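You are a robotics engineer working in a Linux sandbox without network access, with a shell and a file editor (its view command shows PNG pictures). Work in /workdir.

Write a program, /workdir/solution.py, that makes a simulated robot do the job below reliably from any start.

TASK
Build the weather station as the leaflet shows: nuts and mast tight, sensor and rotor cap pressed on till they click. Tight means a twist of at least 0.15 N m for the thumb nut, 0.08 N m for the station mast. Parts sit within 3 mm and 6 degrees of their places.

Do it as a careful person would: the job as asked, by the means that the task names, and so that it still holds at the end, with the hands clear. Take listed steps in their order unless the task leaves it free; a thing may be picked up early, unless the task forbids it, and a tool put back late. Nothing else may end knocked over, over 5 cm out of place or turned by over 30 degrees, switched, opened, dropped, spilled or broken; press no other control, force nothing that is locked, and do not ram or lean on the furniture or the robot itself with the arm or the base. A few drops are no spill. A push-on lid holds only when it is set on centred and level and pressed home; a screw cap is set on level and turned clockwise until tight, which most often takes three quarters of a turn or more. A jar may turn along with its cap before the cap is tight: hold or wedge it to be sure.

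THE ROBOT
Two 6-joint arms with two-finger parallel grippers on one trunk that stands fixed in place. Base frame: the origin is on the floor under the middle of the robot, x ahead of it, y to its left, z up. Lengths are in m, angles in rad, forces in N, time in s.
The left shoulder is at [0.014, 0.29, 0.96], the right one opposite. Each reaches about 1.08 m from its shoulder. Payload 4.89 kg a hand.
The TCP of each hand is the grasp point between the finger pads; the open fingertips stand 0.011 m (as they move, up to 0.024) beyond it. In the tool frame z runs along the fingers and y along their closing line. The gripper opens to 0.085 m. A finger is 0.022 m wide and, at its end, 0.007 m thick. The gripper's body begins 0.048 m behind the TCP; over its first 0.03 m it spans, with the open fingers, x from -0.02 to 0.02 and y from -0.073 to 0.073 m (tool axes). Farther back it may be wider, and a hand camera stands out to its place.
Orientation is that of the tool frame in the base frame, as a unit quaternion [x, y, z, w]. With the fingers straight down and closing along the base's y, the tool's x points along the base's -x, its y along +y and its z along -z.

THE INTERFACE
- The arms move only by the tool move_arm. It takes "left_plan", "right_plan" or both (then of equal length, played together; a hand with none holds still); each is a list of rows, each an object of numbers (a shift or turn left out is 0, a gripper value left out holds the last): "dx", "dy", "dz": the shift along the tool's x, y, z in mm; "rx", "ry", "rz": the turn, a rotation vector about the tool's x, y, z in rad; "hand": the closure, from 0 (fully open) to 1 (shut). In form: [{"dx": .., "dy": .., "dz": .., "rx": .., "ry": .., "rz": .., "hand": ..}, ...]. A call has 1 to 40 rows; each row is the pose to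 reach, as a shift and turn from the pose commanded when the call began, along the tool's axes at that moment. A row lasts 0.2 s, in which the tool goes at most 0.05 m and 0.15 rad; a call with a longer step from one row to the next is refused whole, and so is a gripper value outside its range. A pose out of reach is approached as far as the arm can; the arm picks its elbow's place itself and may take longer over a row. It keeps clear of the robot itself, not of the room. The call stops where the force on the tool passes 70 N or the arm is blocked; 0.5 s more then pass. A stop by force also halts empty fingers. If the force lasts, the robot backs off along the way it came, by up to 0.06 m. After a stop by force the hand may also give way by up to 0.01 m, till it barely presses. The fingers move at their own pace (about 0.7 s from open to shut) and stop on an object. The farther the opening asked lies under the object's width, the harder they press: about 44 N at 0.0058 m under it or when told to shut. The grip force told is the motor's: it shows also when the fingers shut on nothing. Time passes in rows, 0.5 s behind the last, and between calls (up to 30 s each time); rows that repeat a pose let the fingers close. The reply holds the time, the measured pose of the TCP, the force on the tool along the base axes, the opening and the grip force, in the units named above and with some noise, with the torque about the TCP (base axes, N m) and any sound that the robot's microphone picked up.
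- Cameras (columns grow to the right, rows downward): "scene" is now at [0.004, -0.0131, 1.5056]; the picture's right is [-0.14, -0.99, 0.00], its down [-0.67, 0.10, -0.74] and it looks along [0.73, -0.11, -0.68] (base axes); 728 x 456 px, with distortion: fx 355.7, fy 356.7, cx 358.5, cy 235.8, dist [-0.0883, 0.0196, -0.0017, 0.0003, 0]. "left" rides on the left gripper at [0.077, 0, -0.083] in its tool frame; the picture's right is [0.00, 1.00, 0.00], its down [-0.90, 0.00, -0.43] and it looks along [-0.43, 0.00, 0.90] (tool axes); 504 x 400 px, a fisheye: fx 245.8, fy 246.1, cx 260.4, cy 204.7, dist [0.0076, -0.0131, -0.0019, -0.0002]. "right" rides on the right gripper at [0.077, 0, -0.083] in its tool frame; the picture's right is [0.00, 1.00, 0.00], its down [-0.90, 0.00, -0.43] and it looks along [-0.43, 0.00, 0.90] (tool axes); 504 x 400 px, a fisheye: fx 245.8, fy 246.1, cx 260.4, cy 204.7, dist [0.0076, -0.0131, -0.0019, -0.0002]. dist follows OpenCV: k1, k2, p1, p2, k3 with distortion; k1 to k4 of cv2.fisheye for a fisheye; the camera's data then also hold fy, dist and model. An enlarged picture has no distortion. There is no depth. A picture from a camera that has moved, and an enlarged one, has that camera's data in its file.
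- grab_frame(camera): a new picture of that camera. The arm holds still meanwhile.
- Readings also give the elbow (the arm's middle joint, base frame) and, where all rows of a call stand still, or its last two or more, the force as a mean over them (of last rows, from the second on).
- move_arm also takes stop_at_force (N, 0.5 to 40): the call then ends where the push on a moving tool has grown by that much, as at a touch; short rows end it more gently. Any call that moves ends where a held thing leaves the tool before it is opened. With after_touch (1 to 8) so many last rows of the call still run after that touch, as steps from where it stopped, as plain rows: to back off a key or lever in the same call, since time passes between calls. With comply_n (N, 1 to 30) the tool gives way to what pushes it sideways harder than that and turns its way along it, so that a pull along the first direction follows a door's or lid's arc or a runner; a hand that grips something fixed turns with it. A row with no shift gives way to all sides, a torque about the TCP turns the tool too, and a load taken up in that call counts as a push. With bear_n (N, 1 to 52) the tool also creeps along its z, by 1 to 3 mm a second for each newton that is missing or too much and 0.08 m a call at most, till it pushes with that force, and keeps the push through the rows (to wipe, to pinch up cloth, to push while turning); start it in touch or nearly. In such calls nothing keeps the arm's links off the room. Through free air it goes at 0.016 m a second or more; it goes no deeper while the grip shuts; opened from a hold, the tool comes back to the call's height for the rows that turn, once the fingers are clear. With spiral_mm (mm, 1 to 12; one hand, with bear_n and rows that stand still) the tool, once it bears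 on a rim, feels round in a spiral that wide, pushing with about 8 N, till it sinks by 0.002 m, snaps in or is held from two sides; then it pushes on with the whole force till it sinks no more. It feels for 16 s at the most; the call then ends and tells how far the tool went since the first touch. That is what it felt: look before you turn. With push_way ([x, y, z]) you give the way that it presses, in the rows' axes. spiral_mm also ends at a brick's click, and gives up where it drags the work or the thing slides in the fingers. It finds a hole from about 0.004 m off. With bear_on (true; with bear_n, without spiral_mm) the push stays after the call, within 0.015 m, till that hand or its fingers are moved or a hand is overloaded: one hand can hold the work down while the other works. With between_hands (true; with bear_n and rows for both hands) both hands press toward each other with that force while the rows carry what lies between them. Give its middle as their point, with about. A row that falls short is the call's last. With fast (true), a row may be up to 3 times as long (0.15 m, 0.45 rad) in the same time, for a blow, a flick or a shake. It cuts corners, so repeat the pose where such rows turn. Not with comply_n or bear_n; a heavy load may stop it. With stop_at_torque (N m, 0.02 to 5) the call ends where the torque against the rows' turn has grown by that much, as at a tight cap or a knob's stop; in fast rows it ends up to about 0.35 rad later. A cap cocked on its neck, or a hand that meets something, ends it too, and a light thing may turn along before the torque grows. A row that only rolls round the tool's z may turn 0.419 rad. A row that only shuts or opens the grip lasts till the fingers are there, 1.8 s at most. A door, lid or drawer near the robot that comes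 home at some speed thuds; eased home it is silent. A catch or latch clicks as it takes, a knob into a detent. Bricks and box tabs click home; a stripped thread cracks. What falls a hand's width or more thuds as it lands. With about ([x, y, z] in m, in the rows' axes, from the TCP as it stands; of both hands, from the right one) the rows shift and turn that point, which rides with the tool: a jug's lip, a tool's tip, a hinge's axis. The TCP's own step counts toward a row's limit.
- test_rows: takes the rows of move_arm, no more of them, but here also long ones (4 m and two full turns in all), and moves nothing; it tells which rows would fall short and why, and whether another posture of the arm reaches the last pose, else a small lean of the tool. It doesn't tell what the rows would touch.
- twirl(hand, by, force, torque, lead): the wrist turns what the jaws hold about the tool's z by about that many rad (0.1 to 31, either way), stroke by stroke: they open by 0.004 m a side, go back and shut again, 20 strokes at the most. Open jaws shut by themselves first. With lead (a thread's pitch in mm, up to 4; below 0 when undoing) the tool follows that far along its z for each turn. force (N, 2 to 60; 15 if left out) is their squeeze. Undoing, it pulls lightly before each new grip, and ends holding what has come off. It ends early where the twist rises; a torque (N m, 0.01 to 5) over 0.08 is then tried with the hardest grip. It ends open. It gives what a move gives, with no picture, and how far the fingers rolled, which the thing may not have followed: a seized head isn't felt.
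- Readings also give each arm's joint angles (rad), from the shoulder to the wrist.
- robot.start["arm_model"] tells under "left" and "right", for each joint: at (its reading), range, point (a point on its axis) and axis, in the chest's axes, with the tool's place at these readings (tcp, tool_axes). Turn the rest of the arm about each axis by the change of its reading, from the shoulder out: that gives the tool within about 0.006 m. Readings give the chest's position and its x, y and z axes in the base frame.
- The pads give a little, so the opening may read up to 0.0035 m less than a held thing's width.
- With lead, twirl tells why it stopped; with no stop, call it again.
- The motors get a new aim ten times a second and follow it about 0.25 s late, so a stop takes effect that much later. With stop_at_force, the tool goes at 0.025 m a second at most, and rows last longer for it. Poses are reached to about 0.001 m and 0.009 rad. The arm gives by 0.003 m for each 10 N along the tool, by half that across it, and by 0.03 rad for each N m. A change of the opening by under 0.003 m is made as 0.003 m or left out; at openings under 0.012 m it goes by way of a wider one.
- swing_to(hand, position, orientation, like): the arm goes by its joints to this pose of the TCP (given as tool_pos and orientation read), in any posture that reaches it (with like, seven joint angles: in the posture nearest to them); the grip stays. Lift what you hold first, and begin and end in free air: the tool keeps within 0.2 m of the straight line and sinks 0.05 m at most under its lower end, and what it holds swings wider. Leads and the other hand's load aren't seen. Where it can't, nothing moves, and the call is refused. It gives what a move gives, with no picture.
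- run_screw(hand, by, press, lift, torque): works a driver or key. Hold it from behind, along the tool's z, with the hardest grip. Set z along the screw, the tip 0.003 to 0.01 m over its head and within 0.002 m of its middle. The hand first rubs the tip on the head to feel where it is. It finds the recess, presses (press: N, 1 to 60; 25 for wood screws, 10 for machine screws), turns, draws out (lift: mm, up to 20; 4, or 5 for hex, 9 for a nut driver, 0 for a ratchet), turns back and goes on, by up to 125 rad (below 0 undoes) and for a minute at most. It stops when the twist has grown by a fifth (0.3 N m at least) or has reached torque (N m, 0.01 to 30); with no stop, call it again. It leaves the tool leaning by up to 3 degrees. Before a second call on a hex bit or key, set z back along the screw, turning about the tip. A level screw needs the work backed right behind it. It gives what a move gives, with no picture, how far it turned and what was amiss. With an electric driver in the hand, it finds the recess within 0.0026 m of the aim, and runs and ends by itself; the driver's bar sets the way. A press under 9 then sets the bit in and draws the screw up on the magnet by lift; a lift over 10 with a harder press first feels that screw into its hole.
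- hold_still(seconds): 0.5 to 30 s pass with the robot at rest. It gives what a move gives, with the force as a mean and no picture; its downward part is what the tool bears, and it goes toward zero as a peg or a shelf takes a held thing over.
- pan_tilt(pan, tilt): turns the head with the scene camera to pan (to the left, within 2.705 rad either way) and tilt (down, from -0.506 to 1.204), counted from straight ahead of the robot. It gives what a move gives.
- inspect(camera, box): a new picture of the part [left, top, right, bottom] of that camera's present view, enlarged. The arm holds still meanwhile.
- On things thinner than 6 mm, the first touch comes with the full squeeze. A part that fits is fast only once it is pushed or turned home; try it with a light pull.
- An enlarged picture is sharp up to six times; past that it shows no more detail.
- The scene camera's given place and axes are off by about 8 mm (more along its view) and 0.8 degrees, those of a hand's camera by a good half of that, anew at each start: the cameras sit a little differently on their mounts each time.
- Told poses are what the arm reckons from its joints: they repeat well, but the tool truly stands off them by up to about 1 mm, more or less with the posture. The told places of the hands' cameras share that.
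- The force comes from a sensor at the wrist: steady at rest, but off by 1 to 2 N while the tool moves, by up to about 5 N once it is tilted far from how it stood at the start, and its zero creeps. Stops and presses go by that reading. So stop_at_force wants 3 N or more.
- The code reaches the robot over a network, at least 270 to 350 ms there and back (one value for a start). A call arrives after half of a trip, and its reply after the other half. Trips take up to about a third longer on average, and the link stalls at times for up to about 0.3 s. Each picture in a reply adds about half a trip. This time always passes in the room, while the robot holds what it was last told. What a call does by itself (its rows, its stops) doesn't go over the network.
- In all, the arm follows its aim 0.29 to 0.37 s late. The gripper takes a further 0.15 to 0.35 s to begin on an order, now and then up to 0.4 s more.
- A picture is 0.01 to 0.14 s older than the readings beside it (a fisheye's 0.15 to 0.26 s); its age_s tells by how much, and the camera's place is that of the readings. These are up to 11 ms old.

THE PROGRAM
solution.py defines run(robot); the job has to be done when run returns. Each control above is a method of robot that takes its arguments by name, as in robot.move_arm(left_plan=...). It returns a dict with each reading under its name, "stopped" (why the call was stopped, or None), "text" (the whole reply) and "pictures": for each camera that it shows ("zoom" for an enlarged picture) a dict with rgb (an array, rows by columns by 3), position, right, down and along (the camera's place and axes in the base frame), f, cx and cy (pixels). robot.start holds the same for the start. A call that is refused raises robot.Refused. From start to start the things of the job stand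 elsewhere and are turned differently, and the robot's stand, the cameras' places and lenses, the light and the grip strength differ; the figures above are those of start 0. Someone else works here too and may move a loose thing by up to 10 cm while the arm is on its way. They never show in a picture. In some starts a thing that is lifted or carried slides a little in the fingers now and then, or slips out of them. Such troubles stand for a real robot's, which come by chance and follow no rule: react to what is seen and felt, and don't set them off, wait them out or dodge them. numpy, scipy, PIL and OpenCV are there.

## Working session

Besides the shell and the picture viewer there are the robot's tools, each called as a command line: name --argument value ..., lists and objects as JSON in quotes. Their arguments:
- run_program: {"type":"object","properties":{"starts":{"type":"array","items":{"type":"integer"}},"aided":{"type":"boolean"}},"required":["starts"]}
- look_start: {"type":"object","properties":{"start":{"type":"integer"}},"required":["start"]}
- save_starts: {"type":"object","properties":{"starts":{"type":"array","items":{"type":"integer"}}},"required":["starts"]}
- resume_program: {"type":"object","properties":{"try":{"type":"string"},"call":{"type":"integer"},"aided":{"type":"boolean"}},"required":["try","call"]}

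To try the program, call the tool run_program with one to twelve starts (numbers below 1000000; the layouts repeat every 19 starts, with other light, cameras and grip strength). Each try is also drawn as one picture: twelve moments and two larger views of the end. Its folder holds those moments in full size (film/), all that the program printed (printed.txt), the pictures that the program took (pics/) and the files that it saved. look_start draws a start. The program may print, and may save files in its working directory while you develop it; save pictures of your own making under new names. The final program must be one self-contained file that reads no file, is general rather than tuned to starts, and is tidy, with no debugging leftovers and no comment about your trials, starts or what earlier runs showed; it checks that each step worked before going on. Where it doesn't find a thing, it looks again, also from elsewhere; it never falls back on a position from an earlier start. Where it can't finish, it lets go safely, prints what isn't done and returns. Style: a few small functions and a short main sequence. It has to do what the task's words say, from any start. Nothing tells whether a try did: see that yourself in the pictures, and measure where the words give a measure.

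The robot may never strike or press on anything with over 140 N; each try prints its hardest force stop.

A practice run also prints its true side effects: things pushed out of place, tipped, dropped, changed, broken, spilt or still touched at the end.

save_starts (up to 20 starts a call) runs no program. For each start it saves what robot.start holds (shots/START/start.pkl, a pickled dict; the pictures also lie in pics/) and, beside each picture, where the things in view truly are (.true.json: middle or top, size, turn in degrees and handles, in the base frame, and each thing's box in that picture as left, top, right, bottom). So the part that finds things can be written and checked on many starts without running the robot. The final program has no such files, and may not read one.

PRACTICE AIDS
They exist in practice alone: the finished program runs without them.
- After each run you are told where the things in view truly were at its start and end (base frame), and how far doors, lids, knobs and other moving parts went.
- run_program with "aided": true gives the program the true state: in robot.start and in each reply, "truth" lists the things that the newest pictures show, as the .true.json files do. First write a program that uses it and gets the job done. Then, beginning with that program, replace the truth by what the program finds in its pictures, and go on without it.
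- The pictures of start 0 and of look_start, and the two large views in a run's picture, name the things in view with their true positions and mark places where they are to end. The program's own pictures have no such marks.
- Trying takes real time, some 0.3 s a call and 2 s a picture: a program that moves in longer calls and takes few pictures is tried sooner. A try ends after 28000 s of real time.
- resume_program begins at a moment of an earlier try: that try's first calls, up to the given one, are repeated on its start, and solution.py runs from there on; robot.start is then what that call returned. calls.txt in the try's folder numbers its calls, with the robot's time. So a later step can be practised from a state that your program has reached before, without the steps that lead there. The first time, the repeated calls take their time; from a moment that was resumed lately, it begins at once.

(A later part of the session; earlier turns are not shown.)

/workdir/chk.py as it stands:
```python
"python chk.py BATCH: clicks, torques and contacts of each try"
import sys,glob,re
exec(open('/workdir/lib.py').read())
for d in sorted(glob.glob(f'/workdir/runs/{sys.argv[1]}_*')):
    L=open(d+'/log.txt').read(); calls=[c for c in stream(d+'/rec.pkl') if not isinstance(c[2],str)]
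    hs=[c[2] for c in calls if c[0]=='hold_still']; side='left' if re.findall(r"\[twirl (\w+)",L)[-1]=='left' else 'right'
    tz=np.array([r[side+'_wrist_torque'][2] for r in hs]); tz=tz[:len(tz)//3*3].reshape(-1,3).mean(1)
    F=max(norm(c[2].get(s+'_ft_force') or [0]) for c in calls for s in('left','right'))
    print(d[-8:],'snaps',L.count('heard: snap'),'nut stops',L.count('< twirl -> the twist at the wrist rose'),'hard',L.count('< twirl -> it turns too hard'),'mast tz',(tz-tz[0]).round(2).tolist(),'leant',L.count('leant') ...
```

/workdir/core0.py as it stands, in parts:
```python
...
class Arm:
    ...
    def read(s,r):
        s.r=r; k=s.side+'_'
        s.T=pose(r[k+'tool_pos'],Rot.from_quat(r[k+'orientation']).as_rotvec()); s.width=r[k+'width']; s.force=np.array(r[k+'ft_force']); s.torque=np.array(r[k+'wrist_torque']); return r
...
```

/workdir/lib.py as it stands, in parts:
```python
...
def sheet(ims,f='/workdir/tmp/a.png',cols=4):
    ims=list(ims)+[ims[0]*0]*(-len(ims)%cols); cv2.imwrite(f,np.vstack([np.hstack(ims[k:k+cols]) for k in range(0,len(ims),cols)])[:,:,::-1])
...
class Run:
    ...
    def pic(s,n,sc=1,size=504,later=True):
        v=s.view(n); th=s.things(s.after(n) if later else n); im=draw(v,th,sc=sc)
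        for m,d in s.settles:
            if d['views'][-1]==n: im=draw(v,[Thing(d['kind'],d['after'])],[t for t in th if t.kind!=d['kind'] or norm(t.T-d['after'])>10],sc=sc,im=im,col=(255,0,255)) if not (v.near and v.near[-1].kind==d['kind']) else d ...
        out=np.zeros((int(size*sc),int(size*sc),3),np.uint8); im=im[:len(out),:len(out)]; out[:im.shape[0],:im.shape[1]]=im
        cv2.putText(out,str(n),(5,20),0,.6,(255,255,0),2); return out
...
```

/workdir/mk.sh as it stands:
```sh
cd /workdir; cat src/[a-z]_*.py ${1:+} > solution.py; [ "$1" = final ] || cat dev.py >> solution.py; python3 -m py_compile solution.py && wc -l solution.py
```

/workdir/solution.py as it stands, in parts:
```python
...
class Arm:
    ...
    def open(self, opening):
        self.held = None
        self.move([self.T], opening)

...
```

```bash
cd /workdir; ls -d runs/*_start{26,102,159,197}; grep -n -E "> (relay|mount|take)|Mishap|cap\(" runs/026_start159/log.txt | cut -c1-150 | head -24; python - <<'E'
exec(open('/workdir/lib.py').read())
R=Run('026_start159')
ns=[n for n in R.looks if 55<n<130][:8]
sheet([R.pic(n,.75) for n in ns],cols=4)
E
```

```text
runs/017_start26
runs/021_start102
runs/026_start159
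16:  56  127.8  11.1     discover +cap(936.7,-471.5,0.0 up1.00 c1.17)
50:  75  173.9  18.6   > relay  cup(732.4,-143.1,6.9 up0.22 c1.29) (v73 v75) (right)
53:  75  173.9  19.2     > take right:177 1036 cup(732.4,-143.1,6.9 up0.22 c1.29) (v73 v75)
67:  92  214.1  20.8   > relay  nut(755.8,-49.1,0.0 up1.00 c1.20) (v90 v92) (right)
70:  92  214.1  21.8     > take right:26 36 nut(755.8,-49.1,0.0 up1.00 c1.20) (v90 v92)
87: 108  245.9  23.7   > relay  spacer(677.9,-31.5,0.6 up1.00 c1.32) (v106 v108) (right)
90: 108  245.9  25.1     > take left:46 228 spacer(677.9,-31.5,0.6 up1.00 c1.32) (v106 v108)
112: 128  297.0  28.1     > take right:142 56 foot(905.2,-267.2,0.0 up1.00 c1.23) (v124 v126)
131: 144  332.8  30.5 > mount  sensor#1 17:29:17
146: 151  350.9  33.7     > relay  sensor(713.5,86.3,17.9 up-0.31 c1.22) (v149 v151) (left) (left:94 right:94)
149: 151  350.9  34.5       > take left:55 16 sensor(713.5,86.3,17.9 up-0.31 c1.22) (v149 v151)
166: 167  387.6  37.4     > take right:114 84 sensor(695.6,225.7,0.0 up1.00 c1.24) (v165 v167)
186: 187  436.9  38.1 > mount  spacer#2 17:31:24
201: 194  453.9  41.7     > take left:49 36 spacer(753.7,38.5,8.9 up1.00 c1.30) (v192 v194)
216: 207  485.1  42.4 > mount  spacer#3 17:32:30
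231: 214  503.1  45.4     > take right:42 36 spacer(778.3,-135.1,0.3 up1.00 c1.31) (v212 v214)
246: 227  533.1  46.2 > mount  louvre#4 17:33:31
259: 233  542.3  48.7     > take right:40 920 louvre(682.6,-208.9,0.1 up1.00 c1.30) (v231 v233)
274: 246  573.5  49.7 > mount  spacer#5 17:34:24
289: 252  583.0  52.7     > take right:40 228 spacer(817.9,-165.7,0.0 up1.00 c1.28) (v250 v252)
304: 265  612.9  53.4 > mount  spacer#6 17:35:10
319: 272  629.5  55.9     > take left:46 36 spacer(664.7,150.4,0.9 up1.00 c1.32) (v270 v272)
334: 285  658.1  56.7 > mount  louvre#7 17:35:56
347: 291  668.2  58.7     > take left:128 372 louvre(858.8,247.8,0.1 up1.00 c1.31) (v289 v291)ls: cannot access 'runs/*_start197': No such file or directory
```

View /workdir/tmp/a.png

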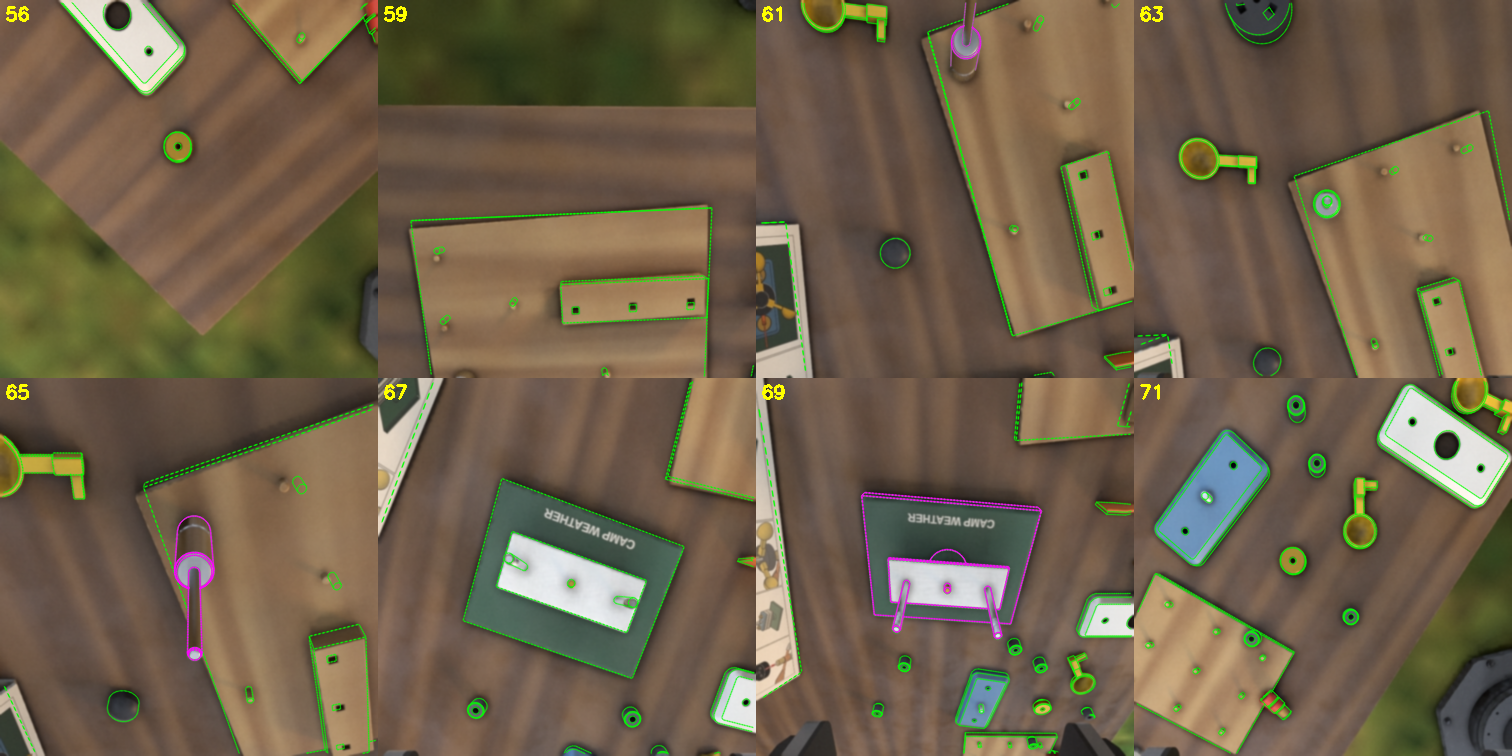

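```bash
cd /workdir; ./mk.sh; cp -r src old/src_029
```

```text
2042 solution.py
```

run_program --starts '[209,210,211,214,216,220,222,224,227,231]'

```text
start 209: the program ran to its end; ended at 2044 s after 670 calls; force stops 0; side effects: none; picture: runs/029_start209/film.png
truly, at the start (base frame, m): station foot middle [0.877, -0.193, 0.802], turned 4.0 degrees; shield louvre middle [0.716, -0.094, 0.747], turned -63.0 degrees; shield louvre middle [0.786, 0.075, 0.747], turned -165.0 degrees; shield roof middle [0.906, -0.068, 0.753], turned 163.0 degrees; shield spacer middle [0.654, 0.22, 0.748], turned -5.0 degrees; shield spacer middle [0.674, 0.137, 0.748], turned -108.0 degrees; shield spacer middle [0.695, 0.072, 0.748], turned 75.0 degrees; shield spacer middle [0.96, 0.329, 0.748], turned -37.0 degrees; shield spacer middle [0.801, -0.103, 0.748], turned 88.0 degrees; shield spacer middle [0.913, 0.021, 0.748], turned -134.0 degrees; wind vane middle [0.988, -0.43, 0.754], turned 120.0 degrees; spindle collar middle [0.638, -0.512, 0.749], turned 122.0 degrees; rotor hub middle [0.785, -0.629, 0.748], turned 140.0 degrees; wind cup middle [0.657, -0.436, 0.748], turned 53.0 degrees; wind cup middle [0.757, -0.432, 0.756], turned 144.0 degrees; wind cup middle [0.651, -0.268, 0.747], turned 112.0 degrees
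truly, at the end (base frame, m): station foot middle [0.699, -0.09, 0.802], turned 72.0 degrees; shield louvre middle [0.699, -0.09, 0.821], turned 72.0 degrees; shield louvre middle [0.699, -0.09, 0.802], turned -109.0 degrees; shield roof middle [0.699, -0.091, 0.846], turned -109.0 degrees; shield spacer middle [0.688, -0.126, 0.836], turned -5.0 degrees; shield spacer middle [0.688, -0.126, 0.817], turned -133.0 degrees; shield spacer middle [0.711, -0.053, 0.798], turned 78.0 degrees; shield spacer middle [0.71, -0.054, 0.836], turned -65.0 degrees; shield spacer middle [0.711, -0.054, 0.817], turned -132.0 degrees; wind vane middle [0.695, -0.104, 0.913], turned 71.0 degrees; spindle collar middle [0.699, -0.091, 0.926], turned 123.0 degrees; rotor hub middle [0.699, -0.091, 0.943], turned -168.0 degrees; wind cup middle [0.724, -0.124, 0.954], turned -48.0 degrees; wind cup middle [0.658, -0.095, 0.954], turned -168.0 degrees; wind cup middle [0.716, -0.053, 0.954], turned 72.0 degrees; air sensor middle [0.699, -0.09, 0.807], turned 160.0 degrees
Trying again: the vane slipped.
Trying again: the hub slipped.
The weather station is built.
calls 670 t 2043 cpu 115 mem 268

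start 210: the program ran to its end; ended at 1805 s after 585 calls; force stops 0; side effects: none; picture: runs/029_start210/film.png
truly, at the start (base frame, m): station foot middle [0.691, -0.13, 0.802], turned -97.0 degrees; shield louvre middle [0.716, 0.037, 0.747], turned -5.0 degrees; shield louvre middle [0.683, 0.349, 0.747], turned 71.0 degrees; shield roof middle [0.861, -0.032, 0.753], turned 142.0 degrees; shield spacer middle [0.675, 0.125, 0.748], turned -15.0 degrees; shield spacer middle [1.031, 0.082, 0.748], turned 156.0 degrees; shield spacer middle [0.828, 0.148, 0.756], turned -165.0 degrees; shield spacer middle [0.967, 0.215, 0.748], turned 81.0 degrees; shield spacer middle [0.839, 0.064, 0.748], turned 53.0 degrees; shield spacer middle [0.838, 0.358, 0.748], turned -146.0 degrees; wind vane middle [1.005, -0.061, 0.754], turned -112.0 degrees; spindle collar middle [0.917, -0.286, 0.749], turned 62.0 degrees; rotor hub middle [0.825, -0.231, 0.748], turned 141.0 degrees; wind cup middle [0.671, -0.266, 0.747], turned -112.0 degrees; wind cup middle [0.738, -0.617, 0.747], turned 75.0 degrees; wind cup middle [0.665, -0.516, 0.75], turned -113.0 degrees
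truly, at the end (base frame, m): station foot middle [0.69, -0.13, 0.802], turned -97.0 degrees; shield louvre middle [0.689, -0.13, 0.802], turned -98.0 degrees; shield louvre middle [0.69, -0.13, 0.821], turned 82.0 degrees; shield roof middle [0.69, -0.129, 0.846], turned -98.0 degrees; shield spacer middle [0.685, -0.167, 0.798], turned -25.0 degrees; shield spacer middle [0.684, -0.167, 0.817], turned 149.0 degrees; shield spacer middle [0.695, -0.092, 0.817], turned -159.0 degrees; shield spacer middle [0.695, -0.093, 0.836], turned 83.0 degrees; shield spacer middle [0.695, -0.092, 0.798], turned 61.0 degrees; wind vane middle [0.691, -0.116, 0.913], turned -94.0 degrees; spindle collar middle [0.691, -0.13, 0.926], turned 64.0 degrees; rotor hub middle [0.69, -0.129, 0.943], turned 141.0 degrees; wind cup middle [0.679, -0.17, 0.954], turned -99.0 degrees; wind cup middle [0.661, -0.1, 0.954], turned 141.0 degrees; wind cup middle [0.73, -0.118, 0.954], turned 21.0 degrees; air sensor middle [0.69, -0.13, 0.807], turned 172.0 degrees
Trying again: the cup slipped.
The weather station is built.
calls 585 t 1805 cpu 103 mem 266

start 211: the program ran to its end; ended at 2103 s after 697 calls; force stops 0; side effects: none; picture: runs/029_start211/film.png
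truly, at the start (base frame, m): station foot middle [0.709, -0.157, 0.802], turned -166.0 degrees; shield louvre middle [0.736, 0.007, 0.747], turned 72.0 degrees; shield louvre middle [0.953, 0.123, 0.747], turned 101.0 degrees; shield roof middle [0.888, -0.029, 0.753], turned 176.0 degrees; shield spacer middle [0.879, 0.13, 0.747], turned -119.0 degrees; shield spacer middle [0.63, -0.025, 0.748], turned 109.0 degrees; shield spacer middle [0.899, 0.285, 0.748], turned -120.0 degrees; shield spacer middle [0.775, 0.099, 0.748], turned -34.0 degrees; shield spacer middle [0.666, 0.152, 0.748], turned -96.0 degrees; shield spacer middle [0.75, 0.302, 0.748], turned -69.0 degrees; wind vane middle [0.937, -0.253, 0.754], turned 110.0 degrees; spindle collar middle [0.637, -0.459, 0.749], turned 0.0 degrees; rotor hub middle [1.037, -0.241, 0.748], turned -29.0 degrees; wind cup middle [0.71, -0.271, 0.748], turned 58.0 degrees; wind cup middle [0.79, -0.581, 0.747], turned -164.0 degrees; wind cup middle [0.914, -0.555, 0.747], turned -118.0 degrees
truly, at the end (base frame, m): station foot middle [0.714, -0.091, 0.802], turned -166.0 degrees; shield louvre middle [0.714, -0.09, 0.821], turned -167.0 degrees; shield louvre middle [0.714, -0.09, 0.802], turned -166.0 degrees; shield roof middle [0.714, -0.09, 0.846], turned -167.0 degrees; shield spacer middle [0.676, -0.099, 0.817], turned -84.0 degrees; shield spacer middle [0.75, -0.081, 0.798], turned 124.0 degrees; shield spacer middle [0.677, -0.099, 0.836], turned -125.0 degrees; shield spacer middle [0.676, -0.1, 0.798], turned -59.0 degrees; shield spacer middle [0.75, -0.082, 0.817], turned -107.0 degrees; shield spacer middle [0.751, -0.081, 0.836], turned -84.0 degrees; wind vane middle [0.727, -0.087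, 0.913], turned -167.0 degrees; spindle collar middle [0.714, -0.09, 0.926], turned -5.0 degrees; rotor hub middle [0.714, -0.09, 0.943], turned -46.0 degrees; wind cup middle [0.673, -0.096, 0.954], turned -166.0 degrees; wind cup middle [0.74, -0.123, 0.954], turned -46.0 degrees; wind cup middle [0.729, -0.052, 0.954], turned 74.0 degrees
Trying again: the spacer could not be brought to its seat.
The weather station is built.
calls 697 t 2103 cpu 137 mem 268

start 214: the program ran to its end; ended at 2260 s after 738 calls; force stops 0; side effects: none; picture: runs/029_start214/film.png
truly, at the start (base frame, m): station foot middle [0.838, -0.168, 0.802], turned -179.0 degrees; shield louvre middle [0.71, -0.015, 0.747], turned -94.0 degrees; shield louvre middle [0.8, -0.023, 0.747], turned -99.0 degrees; shield roof middle [0.88, -0.015, 0.753], turned -90.0 degrees; shield spacer middle [0.682, -0.23, 0.748], turned 64.0 degrees; shield spacer middle [0.637, -0.087, 0.748], turned -77.0 degrees; shield spacer middle [0.974, -0.035, 0.748], turned 20.0 degrees; shield spacer middle [0.703, 0.076, 0.748], turned -111.0 degrees; shield spacer middle [0.886, 0.277, 0.748], turned -78.0 degrees; shield spacer middle [0.784, 0.234, 0.748], turned 178.0 degrees; wind vane middle [0.757, -0.306, 0.754], turned 42.0 degrees; spindle collar middle [0.793, -0.661, 0.749], turned 69.0 degrees; rotor hub middle [0.72, -0.683, 0.748], turned 86.0 degrees; wind cup middle [0.979, -0.516, 0.747], turned -25.0 degrees; wind cup middle [0.748, -0.533, 0.756], turned -178.0 degrees; wind cup middle [0.953, -0.292, 0.748], turned -123.0 degrees
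truly, at the end (base frame, m): station foot middle [0.744, -0.045, 0.802], turned -90.0 degrees; shield louvre middle [0.744, -0.044, 0.802], turned -90.0 degrees; shield louvre middle [0.744, -0.045, 0.821], turned -89.0 degrees; shield roof middle [0.744, -0.044, 0.846], turned -90.0 degrees; shield spacer middle [0.744, -0.007, 0.817], turned 66.0 degrees; shield spacer middle [0.744, -0.082, 0.798], turned -54.0 degrees; shield spacer middle [0.744, -0.082, 0.817], turned 17.0 degrees; shield spacer middle [0.744, -0.007, 0.798], turned -119.0 degrees; shield spacer middle [0.744, -0.082, 0.836], turned -78.0 degrees; shield spacer middle [0.744, -0.007, 0.836], turned -173.0 degrees; wind vane middle [0.744, -0.03, 0.913], turned -90.0 degrees; spindle collar middle [0.744, -0.043, 0.926], turned 162.0 degrees; rotor hub middle [0.745, -0.044, 0.943], turned 150.0 degrees; wind cup middle [0.711, -0.02, 0.954], turned 149.0 degrees; wind cup middle [0.782, -0.026, 0.954], turned 30.0 degrees; wind cup middle [0.741, -0.085, 0.954], turned -90.0 degrees
Trying again: the foot slipped.
Trying again: the spacer is no longer there.
Trying again: the roof slipped.
Trying again: the fingers met something beside the roof.
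Trying again: the fingers met something beside the roof.
Trying again: the collar slipped.
Trying again: the hub slipped.
The weather station is built.
calls 738 t 2260 cpu 140 mem 268

start 216: the program ran to its end; ended at 2004 s after 663 calls; force stops 0; side effects: none; picture: runs/029_start216/film.png
truly, at the start (base frame, m): station foot middle [0.905, -0.267, 0.802], turned -4.0 degrees; shield louvre middle [0.683, -0.209, 0.747], turned -179.0 degrees; shield louvre middle [0.859, 0.248, 0.747], turned -1.0 degrees; shield roof middle [0.852, -0.057, 0.753], turned -101.0 degrees; shield spacer middle [0.678, -0.031, 0.748], turned 79.0 degrees; shield spacer middle [0.754, 0.038, 0.756], turned -94.0 degrees; shield spacer middle [1.012, -0.037, 0.748], turned 153.0 degrees; shield spacer middle [0.818, -0.166, 0.748], turned 165.0 degrees; shield spacer middle [0.961, -0.135, 0.748], turned -79.0 degrees; shield spacer middle [0.778, -0.135, 0.748], turned 85.0 degrees; wind vane middle [0.706, -0.323, 0.754], turned 177.0 degrees; spindle collar middle [0.702, -0.274, 0.749], turned 160.0 degrees; rotor hub middle [0.856, -0.761, 0.748], turned 15.0 degrees; wind cup middle [0.676, -0.257, 0.747], turned 14.0 degrees; wind cup middle [0.721, -0.117, 0.748], turned 122.0 degrees; wind cup middle [0.923, -0.658, 0.747], turned -17.0 degrees
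truly, at the end (base frame, m): station foot middle [0.715, -0.045, 0.802], turned -4.0 degrees; shield louvre middle [0.716, -0.046, 0.802], turned 177.0 degrees; shield louvre middle [0.716, -0.045, 0.821], turned -4.0 degrees; shield roof middle [0.715, -0.046, 0.846], turned 176.0 degrees; shield spacer middle [0.754, -0.047, 0.817], turned 98.0 degrees; shield spacer middle [0.678, -0.043, 0.798], turned -82.0 degrees; shield spacer middle [0.753, -0.048, 0.836], turned 157.0 degrees; shield spacer middle [0.678, -0.043, 0.817], turned -173.0 degrees; shield spacer middle [0.754, -0.048, 0.798], turned 87.0 degrees; wind vane middle [0.701, -0.045, 0.913], turned -4.0 degrees; spindle collar middle [0.715, -0.046, 0.926], turned -146.0 degrees; rotor hub middle [0.715, -0.045, 0.943], turned 111.0 degrees; wind cup middle [0.755, -0.056, 0.954], turned -9.0 degrees; wind cup middle [0.704, -0.005, 0.954], turned 111.0 degrees; wind cup middle [0.686, -0.075, 0.954], turned -129.0 degrees; air sensor middle [0.715, -0.045, 0.807], turned -11.0 degrees
Trying again: the sensor is not on its seat.
The weather station is built.
calls 663 t 2004 cpu 116 mem 267

start 220: the program ran to its end; ended at 3360 s after 1183 calls; force stops 0; side effects: none; picture: runs/029_start220/film.png
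truly, at the start (base frame, m): station foot middle [0.955, -0.195, 0.802], turned 160.0 degrees; shield louvre middle [0.727, 0.005, 0.747], turned -160.0 degrees; shield louvre middle [0.858, 0.029, 0.747], turned -90.0 degrees; shield roof middle [0.978, 0.05, 0.753], turned -180.0 degrees; shield spacer middle [0.818, -0.074, 0.748], turned 138.0 degrees; shield spacer middle [0.958, 0.133, 0.748], turned -159.0 degrees; shield spacer middle [0.879, 0.129, 0.756], turned -114.0 degrees; shield spacer middle [0.705, 0.168, 0.748], turned 25.0 degrees; shield spacer middle [0.837, 0.327, 0.748], turned -51.0 degrees; shield spacer middle [0.935, -0.053, 0.748], turned -121.0 degrees; wind vane middle [0.771, -0.458, 0.762], turned -98.0 degrees; spindle collar middle [0.812, -0.265, 0.749], turned 123.0 degrees; rotor hub middle [0.905, -0.499, 0.756], turned 104.0 degrees; wind cup middle [0.748, -0.217, 0.747], turned -64.0 degrees; wind cup middle [0.855, -0.664, 0.748], turned -55.0 degrees; wind cup middle [0.964, -0.459, 0.747], turned -115.0 degrees
truly, at the end (base frame, m): station foot middle [0.744, 0.015, 0.802], turned -178.0 degrees; shield louvre middle [0.745, 0.014, 0.802], turned -178.0 degrees; shield louvre middle [0.744, 0.015, 0.821], turned 2.0 degrees; shield roof middle [0.744, 0.014, 0.846], turned -178.0 degrees; shield spacer middle [0.782, 0.017, 0.836], turned -176.0 degrees; shield spacer middle [0.783, 0.016, 0.817], turned -114.0 degrees; shield spacer middle [0.707, 0.013, 0.798], turned 4.0 degrees; shield spacer middle [0.707, 0.014, 0.836], turned -46.0 degrees; shield spacer middle [0.707, 0.013, 0.817], turned -122.0 degrees; wind vane middle [0.758, 0.015, 0.913], turned -179.0 degrees; spindle collar middle [0.744,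 0.015, 0.926], turned 111.0 degrees; rotor hub middle [0.744, 0.014, 0.943], turned -179.0 degrees; wind cup middle [0.703, 0.018, 0.954], turned -179.0 degrees; wind cup middle [0.74, -0.181, 0.747], turned 0.0 degrees; wind cup middle [0.762, -0.023, 0.954], turned -59.0 degrees; air sensor middle [0.744, 0.015, 0.807], turned 104.0 degrees
Trying again: the cup could not be brought to its seat.
Trying again: the cup could not be brought to its seat.
Trying again: the cup could not be brought to its seat.
Trying again: the cup could not be brought to its seat.
Trying again: the cup could not be brought to its seat.
Trying again: the cup could not be brought to its seat.
Trying again: the cup could not be brought to its seat.
Trying again: the cup could not be brought to its seat.
Not finished: the cup could not be brought to its seat. Not yet put on: cup, cap.
calls 1183 t 3360 cpu 547 mem 257

start 222: the program ran to its end; ended at 1959 s after 635 calls; force stops 0; side effects: none; picture: runs/029_start222/film.png
truly, at the start (base frame, m): station foot middle [0.941, -0.219, 0.802], turned 171.0 degrees; shield louvre middle [0.776, -0.006, 0.747], turned -77.0 degrees; shield louvre middle [0.762, -0.231, 0.747], turned 95.0 degrees; shield roof middle [0.904, -0.009, 0.753], turned -28.0 degrees; shield spacer middle [0.786, -0.141, 0.748], turned -172.0 degrees; shield spacer middle [0.686, -0.147, 0.748], turned -10.0 degrees; shield spacer middle [0.688, 0.224, 0.748], turned -163.0 degrees; shield spacer middle [0.742, 0.085, 0.756], turned -171.0 degrees; shield spacer middle [0.738, 0.18, 0.756], turned 170.0 degrees; shield spacer middle [0.834, 0.302, 0.748], turned 63.0 degrees; wind vane middle [0.792, -0.623, 0.76], turned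 116.0 degrees; spindle collar middle [0.964, -0.32, 0.749], turned -98.0 degrees; rotor hub middle [0.912, -0.548, 0.748], turned 120.0 degrees; wind cup middle [0.73, -0.644, 0.747], turned 166.0 degrees; wind cup middle [0.657, -0.529, 0.753], turned 54.0 degrees; wind cup middle [0.679, -0.284, 0.748], turned -41.0 degrees
truly, at the end (base frame, m): station foot middle [0.714, -0.014, 0.802], turned 173.0 degrees; shield louvre middle [0.713, -0.014, 0.821], turned 172.0 degrees; shield louvre middle [0.715, -0.014, 0.802], turned 171.0 degrees; shield roof middle [0.715, -0.014, 0.846], turned -8.0 degrees; shield spacer middle [0.752, -0.019, 0.817], turned -153.0 degrees; shield spacer middle [0.676, -0.009, 0.798], turned 1.0 degrees; shield spacer middle [0.752, -0.019, 0.836], turned -162.0 degrees; shield spacer middle [0.752, -0.019, 0.798], turned -158.0 degrees; shield spacer middle [0.677, -0.009, 0.817], turned 146.0 degrees; wind vane middle [0.701, -0.015, 0.913], turned 4.0 degrees; spindle collar middle [0.715, -0.014, 0.926], turned 51.0 degrees; rotor hub middle [0.715, -0.014, 0.943], turned 171.0 degrees; wind cup middle [0.744, 0.016, 0.954], turned 51.0 degrees; wind cup middle [0.726, -0.054, 0.954], turned -69.0 degrees; wind cup middle [0.675, -0.003, 0.954], turned 171.0 degrees; air sensor middle [0.714, -0.014, 0.807], turned -148.0 degrees
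The weather station is built.
calls 635 t 1959 cpu 111 mem 277

start 224: the program ran to its end; ended at 2019 s after 689 calls; force stops 0; side effects: none; picture: runs/029_start224/film.png
truly, at the start (base frame, m): station foot middle [0.784, -0.153, 0.802], turned -90.0 degrees; shield louvre middle [0.654, 0.059, 0.747], turned -84.0 degrees; shield louvre middle [0.649, -0.134, 0.747], turned 66.0 degrees; shield roof middle [0.844, 0.066, 0.753], turned 172.0 degrees; shield spacer middle [0.647, 0.27, 0.748], turned 20.0 degrees; shield spacer middle [0.93, -0.036, 0.748], turned -94.0 degrees; shield spacer middle [0.978, 0.177, 0.748], turned -1.0 degrees; shield spacer middle [0.985, 0.328, 0.748], turned 102.0 degrees; shield spacer middle [0.844, 0.006, 0.748], turned 29.0 degrees; shield spacer middle [0.737, -0.011, 0.748], turned 23.0 degrees; wind vane middle [0.936, -0.192, 0.754], turned 149.0 degrees; spindle collar middle [0.682, -0.36, 0.749], turned 95.0 degrees; rotor hub middle [0.666, -0.465, 0.748], turned -72.0 degrees; wind cup middle [0.65, -0.34, 0.747], turned 59.0 degrees; wind cup middle [0.986, -0.461, 0.747], turned 56.0 degrees; wind cup middle [0.914, -0.47, 0.749], turned 65.0 degrees
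truly, at the end (base frame, m): station foot middle [0.684, -0.136, 0.802], turned -90.0 degrees; shield louvre middle [0.684, -0.136, 0.802], turned -91.0 degrees; shield louvre middle [0.684, -0.135, 0.821], turned 90.0 degrees; shield roof middle [0.684, -0.135, 0.846], turned 90.0 degrees; shield spacer middle [0.684, -0.173, 0.817], turned 21.0 degrees; shield spacer middle [0.685, -0.098, 0.836], turned -15.0 degrees; shield spacer middle [0.684, -0.173, 0.836], turned 94.0 degrees; shield spacer middle [0.685, -0.097, 0.798], turned 27.0 degrees; wind vane middle [0.684, -0.121, 0.913], turned -90.0 degrees; spindle collar middle [0.684, -0.135, 0.926], turned 93.0 degrees; rotor hub middle [0.685, -0.135, 0.943], turned -91.0 degrees; wind cup middle [0.68, -0.176, 0.954], turned -91.0 degrees; wind cup middle [0.651, -0.11, 0.954], turned 149.0 degrees; wind cup middle [0.723, -0.119, 0.954], turned 29.0 degrees; air sensor middle [0.684, -0.136, 0.807], turned 163.0 degrees; thumb nut middle [0.684, -0.174, 0.854], turned -28.0 degrees
Trying again: the louvre slipped.
Trying again: the cup slipped.
Trying again: the cap sits badly in the fingers.
Trying again: the cap is not on its seat.
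The weather station is built.
calls 689 t 2019 cpu 125 mem 277

start 227: the program ran to its end; ended at 1840 s after 596 calls; force stops 0; side effects: none; picture: runs/029_start227/film.png
truly, at the start (base frame, m): station foot middle [0.919, -0.241, 0.802], turned 160.0 degrees; shield louvre middle [0.644, 0.259, 0.747], turned -99.0 degrees; shield louvre middle [0.724, -0.216, 0.747], turned 102.0 degrees; shield roof middle [0.941, 0.036, 0.753], turned 4.0 degrees; shield spacer middle [0.768, 0.267, 0.748], turned -77.0 degrees; shield spacer middle [0.792, -0.211, 0.748], turned -17.0 degrees; shield spacer middle [0.652, 0.016, 0.748], turned -150.0 degrees; shield spacer middle [0.746, 0.162, 0.756], turned 14.0 degrees; shield spacer middle [0.822, -0.04, 0.748], turned -111.0 degrees; shield spacer middle [1.047, 0.057, 0.748], turned -132.0 degrees; wind vane middle [0.901, -0.537, 0.76], turned -176.0 degrees; spindle collar middle [0.773, -0.313, 0.749], turned -136.0 degrees; rotor hub middle [0.945, -0.385, 0.748], turned -151.0 degrees; wind cup middle [0.955, -0.472, 0.748], turned 39.0 degrees; wind cup middle [0.861, -0.671, 0.747], turned 27.0 degrees; wind cup middle [0.975, -0.605, 0.747], turned 92.0 degrees
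truly, at the end (base frame, m): station foot middle [0.7, -0.075, 0.802], turned -177.0 degrees; shield louvre middle [0.7, -0.075, 0.821], turned -177.0 degrees; shield louvre middle [0.7, -0.075, 0.802], turned -177.0 degrees; shield roof middle [0.7, -0.075, 0.846], turned 3.0 degrees; shield spacer middle [0.738, -0.073, 0.798], turned -150.0 degrees; shield spacer middle [0.662, -0.077, 0.817], turned 14.0 degrees; shield spacer middle [0.662, -0.077, 0.798], turned -96.0 degrees; shield spacer middle [0.662, -0.077, 0.836], turned -137.0 degrees; wind vane middle [0.715, -0.074, 0.913], turned -178.0 degrees; spindle collar middle [0.7, -0.075, 0.926], turned -140.0 degrees; rotor hub middle [0.7, -0.074, 0.943], turned -176.0 degrees; wind cup middle [0.659, -0.073, 0.954], turned -176.0 degrees; wind cup middle [0.722, -0.039, 0.954], turned 64.0 degrees; wind cup middle [0.72, -0.111, 0.954], turned -56.0 degrees; air sensor middle [0.7, -0.075, 0.807], turned 108.0 degrees; thumb nut middle [0.737, -0.073, 0.854], turned 168.0 degrees
The weather station is built.
calls 596 t 1840 cpu 106 mem 269

start 231: the program ran to its end; ended at 2007 s after 654 calls; force stops 0; side effects: none; picture: runs/029_start231/film.png
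truly, at the start (base frame, m): station foot middle [0.868, -0.176, 0.802], turned -86.0 degrees; shield louvre middle [0.695, 0.046, 0.747], turned 89.0 degrees; shield louvre middle [0.702, -0.136, 0.747], turned 161.0 degrees; shield roof middle [0.878, 0.022, 0.753], turned -98.0 degrees; shield spacer middle [0.629, 0.264, 0.748], turned 3.0 degrees; shield spacer middle [0.941, -0.003, 0.748], turned -137.0 degrees; shield spacer middle [0.817, -0.034, 0.748], turned -82.0 degrees; shield spacer middle [0.78, -0.056, 0.748], turned -132.0 degrees; shield spacer middle [0.642, 0.299, 0.748], turned -126.0 degrees; shield spacer middle [0.985, -0.001, 0.748], turned 46.0 degrees; wind vane middle [0.967, -0.525, 0.754], turned 150.0 degrees; spindle collar middle [0.741, -0.245, 0.749], turned 12.0 degrees; rotor hub middle [0.653, -0.293, 0.748], turned 162.0 degrees; wind cup middle [0.728, -0.578, 0.747], turned 70.0 degrees; wind cup middle [0.961, -0.219, 0.747], turned -95.0 degrees; wind cup middle [0.952, -0.395, 0.747], turned -175.0 degrees
truly, at the end (base frame, m): station foot middle [0.684, -0.12, 0.802], turned -85.0 degrees; shield louvre middle [0.684, -0.12, 0.802], turned 94.0 degrees; shield louvre middle [0.683, -0.12, 0.821], turned 95.0 degrees; shield roof middle [0.684, -0.119, 0.846], turned -85.0 degrees; shield spacer middle [0.681, -0.082, 0.836], turned -10.0 degrees; shield spacer middle [0.68, -0.082, 0.817], turned -138.0 degrees; shield spacer middle [0.68, -0.082, 0.798], turned -141.0 degrees; shield spacer middle [0.687, -0.157, 0.836], turned -146.0 degrees; shield spacer middle [0.686, -0.158, 0.817], turned 44.0 degrees; wind vane middle [0.682, -0.105, 0.913], turned -85.0 degrees; spindle collar middle [0.684, -0.119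, 0.926], turned 16.0 degrees; rotor hub middle [0.684, -0.119, 0.943], turned 155.0 degrees; wind cup middle [0.648, -0.098, 0.954], turned 155.0 degrees; wind cup middle [0.684, -0.161, 0.954], turned -85.0 degrees; wind cup middle [0.72, -0.099, 0.954], turned 35.0 degrees; air sensor middle [0.684, -0.12, 0.807], turned 169.0 degrees
The weather station is built.
calls 654 t 2007 cpu 109 mem 267
```

```bash
cd /workdir; python chk.py 029; n=$(grep -n "mount  cup#19" runs/029_start220/log.txt | head -1 | cut -d: -f1); tail -n +$n runs/029_start220/log.txt | grep -v -E "settle|move_arm|touch" | cut -c1-190 | head -70
```

```text
start209 snaps 2 nut stops 2 hard 0 mast tz [0.0, 0.14, 0.15, 0.25, 0.47] leant 0 spirals 3 maxF 31 relays 2 rakes 0 refused 0 noroute 0
start210 snaps 2 nut stops 2 hard 0 mast tz [0.0, 0.15, 0.14, 0.44] leant 0 spirals 2 maxF 30 relays 1 rakes 0 refused 0 noroute 0
start211 snaps 2 nut stops 2 hard 1 mast tz [0.0, -0.03, 0.05, 0.17, 0.28] leant 0 spirals 3 maxF 30 relays 6 rakes 0 refused 0 noroute 0
start214 snaps 2 nut stops 2 hard 0 mast tz [0.0, 0.12, 0.16, 0.29] leant 0 spirals 2 maxF 31 relays 2 rakes 0 refused 0 noroute 0
start216 snaps 2 nut stops 2 hard 1 mast tz [0.0, 0.1, 0.12, 0.16, 0.37] leant 0 spirals 4 maxF 30 relays 4 rakes 0 refused 0 noroute 0
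start220 snaps 1 nut stops 2 hard 0 mast tz [0.0, -0.01, 0.07, 0.11, 0.08, 0.15, 0.21, 0.22, 0.15] leant 0 spirals 2 maxF 20 relays 37 rakes 0 refused 0 noroute 0
start222 snaps 2 nut stops 2 hard 1 mast tz [0.0, 0.21, 0.23, 0.47] leant 0 spirals 4 maxF 31 relays 3 rakes 0 refused 0 noroute 0
start224 snaps 2 nut stops 2 hard 0 mast tz [0.0, 0.12, 0.18, 0.49] leant 0 spirals 1 maxF 29 relays 4 rakes 0 refused 0 noroute 0
start227 snaps 2 nut stops 2 hard 0 mast tz [0.0, 0.11, 0.17, 0.51] leant 0 spirals 2 maxF 21 relays 1 rakes 0 refused 0 noroute 0
start231 snaps 2 nut stops 2 hard 1 mast tz [0.0, 0.11, 0.12, 0.25, 0.21, 0.15, 0.09, 0.19, 0.33] leant 0 spirals 2 maxF 31 relays 3 rakes 0 refused 0 noroute 0
 625 1904.2 131.4 > mount  cup#19 21:59:25
 625 1904.2 131.4   > look_over  cup#19
 627 1906.9 131.7   < look_over -> False
 627 1906.9 131.7   > bring  cup#19
 627 1906.9 131.7     > find  cup
 627 1906.9 131.7       > examine  cup(843.1,-638.3,6.4 up0.02 c1.11)
 631 1916.3 133.9           locate +cup(842.3,-638.6,7.1 up0.24 c1.32) -cup(843.1,-638.3,6.4 up0.02 c1.11)
 631 1916.3 133.9       < examine -> (cup(842.3,-638.6,7.1 up0.24 c1.32) (v629 v631))
 631 1916.3 133.9     < find -> (cup(842.3,-638.6,7.1 up0.24 c1.32) (v629 v631))
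 631 1916.3 134.0     = best_pair (left:0 right:107) (left:2 right:2) -> None
 631 1916.3 134.1     = plan_handover  cup(842.3,-638.6,7.1 up0.24 c1.32) left:0 right:2 -> None
 631 1916.3 135.4     = plan_handover  cup(842.3,-638.6,7.1 up0.24 c1.32) right:107 left:2 -> None
 631 1916.3 135.4     > relay  cup(842.3,-638.6,7.1 up0.24 c1.32) (v629 v631)  (left:2 right:2)
 631 1916.3 142.0       = best_pair (left:0 right:107) (left:0 right:79) -> (right:107 right:79 1037)
 631 1916.3 142.0       = plan_relay cup(842.3,-638.6,7.1 up0.24 c1.32) (left:0 right:107)  (left:2 right:2) -> (right:107 right:79 1037)
 631 1916.3 142.0       > take right:107 1037 cup(842.3,-638.6,7.1 up0.24 c1.32) (v629 v631)
 637 1939.2 142.3       > set_down right [712.2,-176.6,8.0 lean1.57]
 638 1943.8 142.4         > check_grasp right
 639 1943.8 142.7         < check_grasp -> v639
 643 1952.4 142.7     > find  cup
 643 1952.4 142.7       > examine  cup(712.1,-176.9,7.2 up0.00 c1.32)
 647 1958.2 144.6           locate +cup(712.2,-177.1,6.8 up0.00 c1.33) -cup(712.1,-176.9,7.2 up0.00 c1.32)
 647 1958.2 144.6       < examine -> (cup(712.2,-177.1,6.8 up0.00 c1.33) (v645 v647))
 647 1958.2 144.6     < find -> (cup(712.2,-177.1,6.8 up0.00 c1.33) (v645 v647))
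 647 1958.2 144.9     = best_pair (left:34 right:185) (left:2 right:2) -> None
 647 1958.2 145.2     = plan_handover  cup(712.2,-177.1,6.8 up0.00 c1.33) left:34 right:2 -> None
 647 1958.2 146.7     = plan_handover  cup(712.2,-177.1,6.8 up0.00 c1.33) right:185 left:2 -> None
 647 1958.2 146.7     > relay  cup(712.2,-177.1,6.8 up0.00 c1.33) (v645 v647)  (left:2 right:2)
 647 1958.2 153.9       = best_pair (left:34 right:185) (left:30 right:185) -> (right:185 right:185 1085)
 647 1958.2 153.9       = plan_relay cup(712.2,-177.1,6.8 up0.00 c1.33) (left:34 right:185)  (left:2 right:2) -> (right:185 right:185 1085)
 647 1958.2 153.9       > take right:185 1085 cup(712.2,-177.1,6.8 up0.00 c1.33) (v645 v647)
 653 1980.9 154.2       > set_down right [712.2,-176.6,8.0 lean1.57]
 654 1982.8 154.2         > check_grasp right
 655 1982.8 154.5         < check_grasp -> v655
 659 1991.8 154.5     > find  cup
 659 1991.8 154.5       > examine  cup(712.6,-176.8,7.1 up-0.00 c1.33)
 663 1997.6 156.2           locate +cup(712.4,-177.0,7.4 up0.00 c1.35) -cup(712.6,-176.8,7.1 up-0.00 c1.33)
 663 1997.6 156.2       < examine -> (cup(712.4,-177.0,7.4 up0.00 c1.35) (v661 v663))
 663 1997.6 156.2     < find -> (cup(712.4,-177.0,7.4 up0.00 c1.35) (v661 v663))
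 663 1997.6 156.4     = best_pair (left:36 right:188) (left:2 right:2) -> None
 663 1997.6 156.7     = plan_handover  cup(712.4,-177.0,7.4 up0.00 c1.35) left:36 right:2 -> None
 663 1997.6 158.3     = plan_handover  cup(712.4,-177.0,7.4 up0.00 c1.35) right:188 left:2 -> None
 663 1997.6 158.3     > relay  cup(712.4,-177.0,7.4 up0.00 c1.35) (v661 v663)  (left:2 right:2)
 663 1997.6 167.2       = best_pair (left:36 right:188) (left:32 right:188) -> (right:188 right:188 1085)
 663 1997.6 167.2       = plan_relay cup(712.4,-177.0,7.4 up0.00 c1.35) (left:36 right:188)  (left:2 right:2) -> (right:188 right:188 1085)
 663 1997.6 167.2       > take right:188 1085 cup(712.4,-177.0,7.4 up0.00 c1.35) (v661 v663)
 669 2021.5 167.5       > set_down right [712.2,-176.6,8.0 lean1.57]
 670 2023.4 167.5         > check_grasp right
 671 2023.4 167.7         < check_grasp -> v671
 675 2032.3 167.8     > find  cup
 675 2032.3 167.8       > examine  cup(712.2,-176.0,7.2 up0.00 c1.35)
 679 2038.1 169.6           locate +cup(712.5,-176.4,7.0 up-0.01 c1.35) -cup(712.2,-176.0,7.2 up0.00 c1.35)
 679 2038.1 169.6       < examine -> (cup(712.5,-176.4,7.0 up-0.01 c1.35) (v677 v679))
 679 2038.1 169.6     < find -> (cup(712.5,-176.4,7.0 up-0.01 c1.35) (v677 v679))
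 679 2038.1 169.8     = best_pair (left:40 right:186) (left:2 right:2) -> None
 679 2038.1 170.4     = plan_handover  cup(712.5,-176.4,7.0 up-0.01 c1.35) left:40 right:2 -> None
 679 2038.1 172.0     = plan_handover  cup(712.5,-176.4,7.0 up-0.01 c1.35) right:186 left:2 -> None
 679 2038.1 172.0     > relay  cup(712.5,-176.4,7.0 up-0.01 c1.35) (v677 v679)  (left:2 right:2)
 679 2038.1 181.2       = best_pair (left:40 right:186) (left:30 right:185) -> (right:186 right:185 1085)
 679 2038.1 181.2       = plan_relay cup(712.5,-176.4,7.0 up-0.01 c1.35) (left:40 right:186)  (left:2 right:2) -> (right:186 right:185 1085)
 679 2038.1 181.2       > take right:186 1085 cup(712.5,-176.4,7.0 up-0.01 c1.35) (v677 v679)
 685 2063.1 181.5       > set_down right [712.2,-176.6,8.0 lean1.57]
 686 2065.1 181.5         > check_grasp right
 687 2065.1 181.8         < check_grasp -> v687
 691 2074.0 181.8   ! bring Mishap('the cup could not be brought to its seat')
 691 2074.0 181.8 ! mount Mishap('the cup could not be brought to its seat')
 694 2084.1 181.9 > mount  cup#19 22:02:41
 694 2084.1 181.9   > look_over  cup#19
 696 2086.3 182.3   < look_over -> False
 696 2086.3 182.3   > bring  cup#19
```

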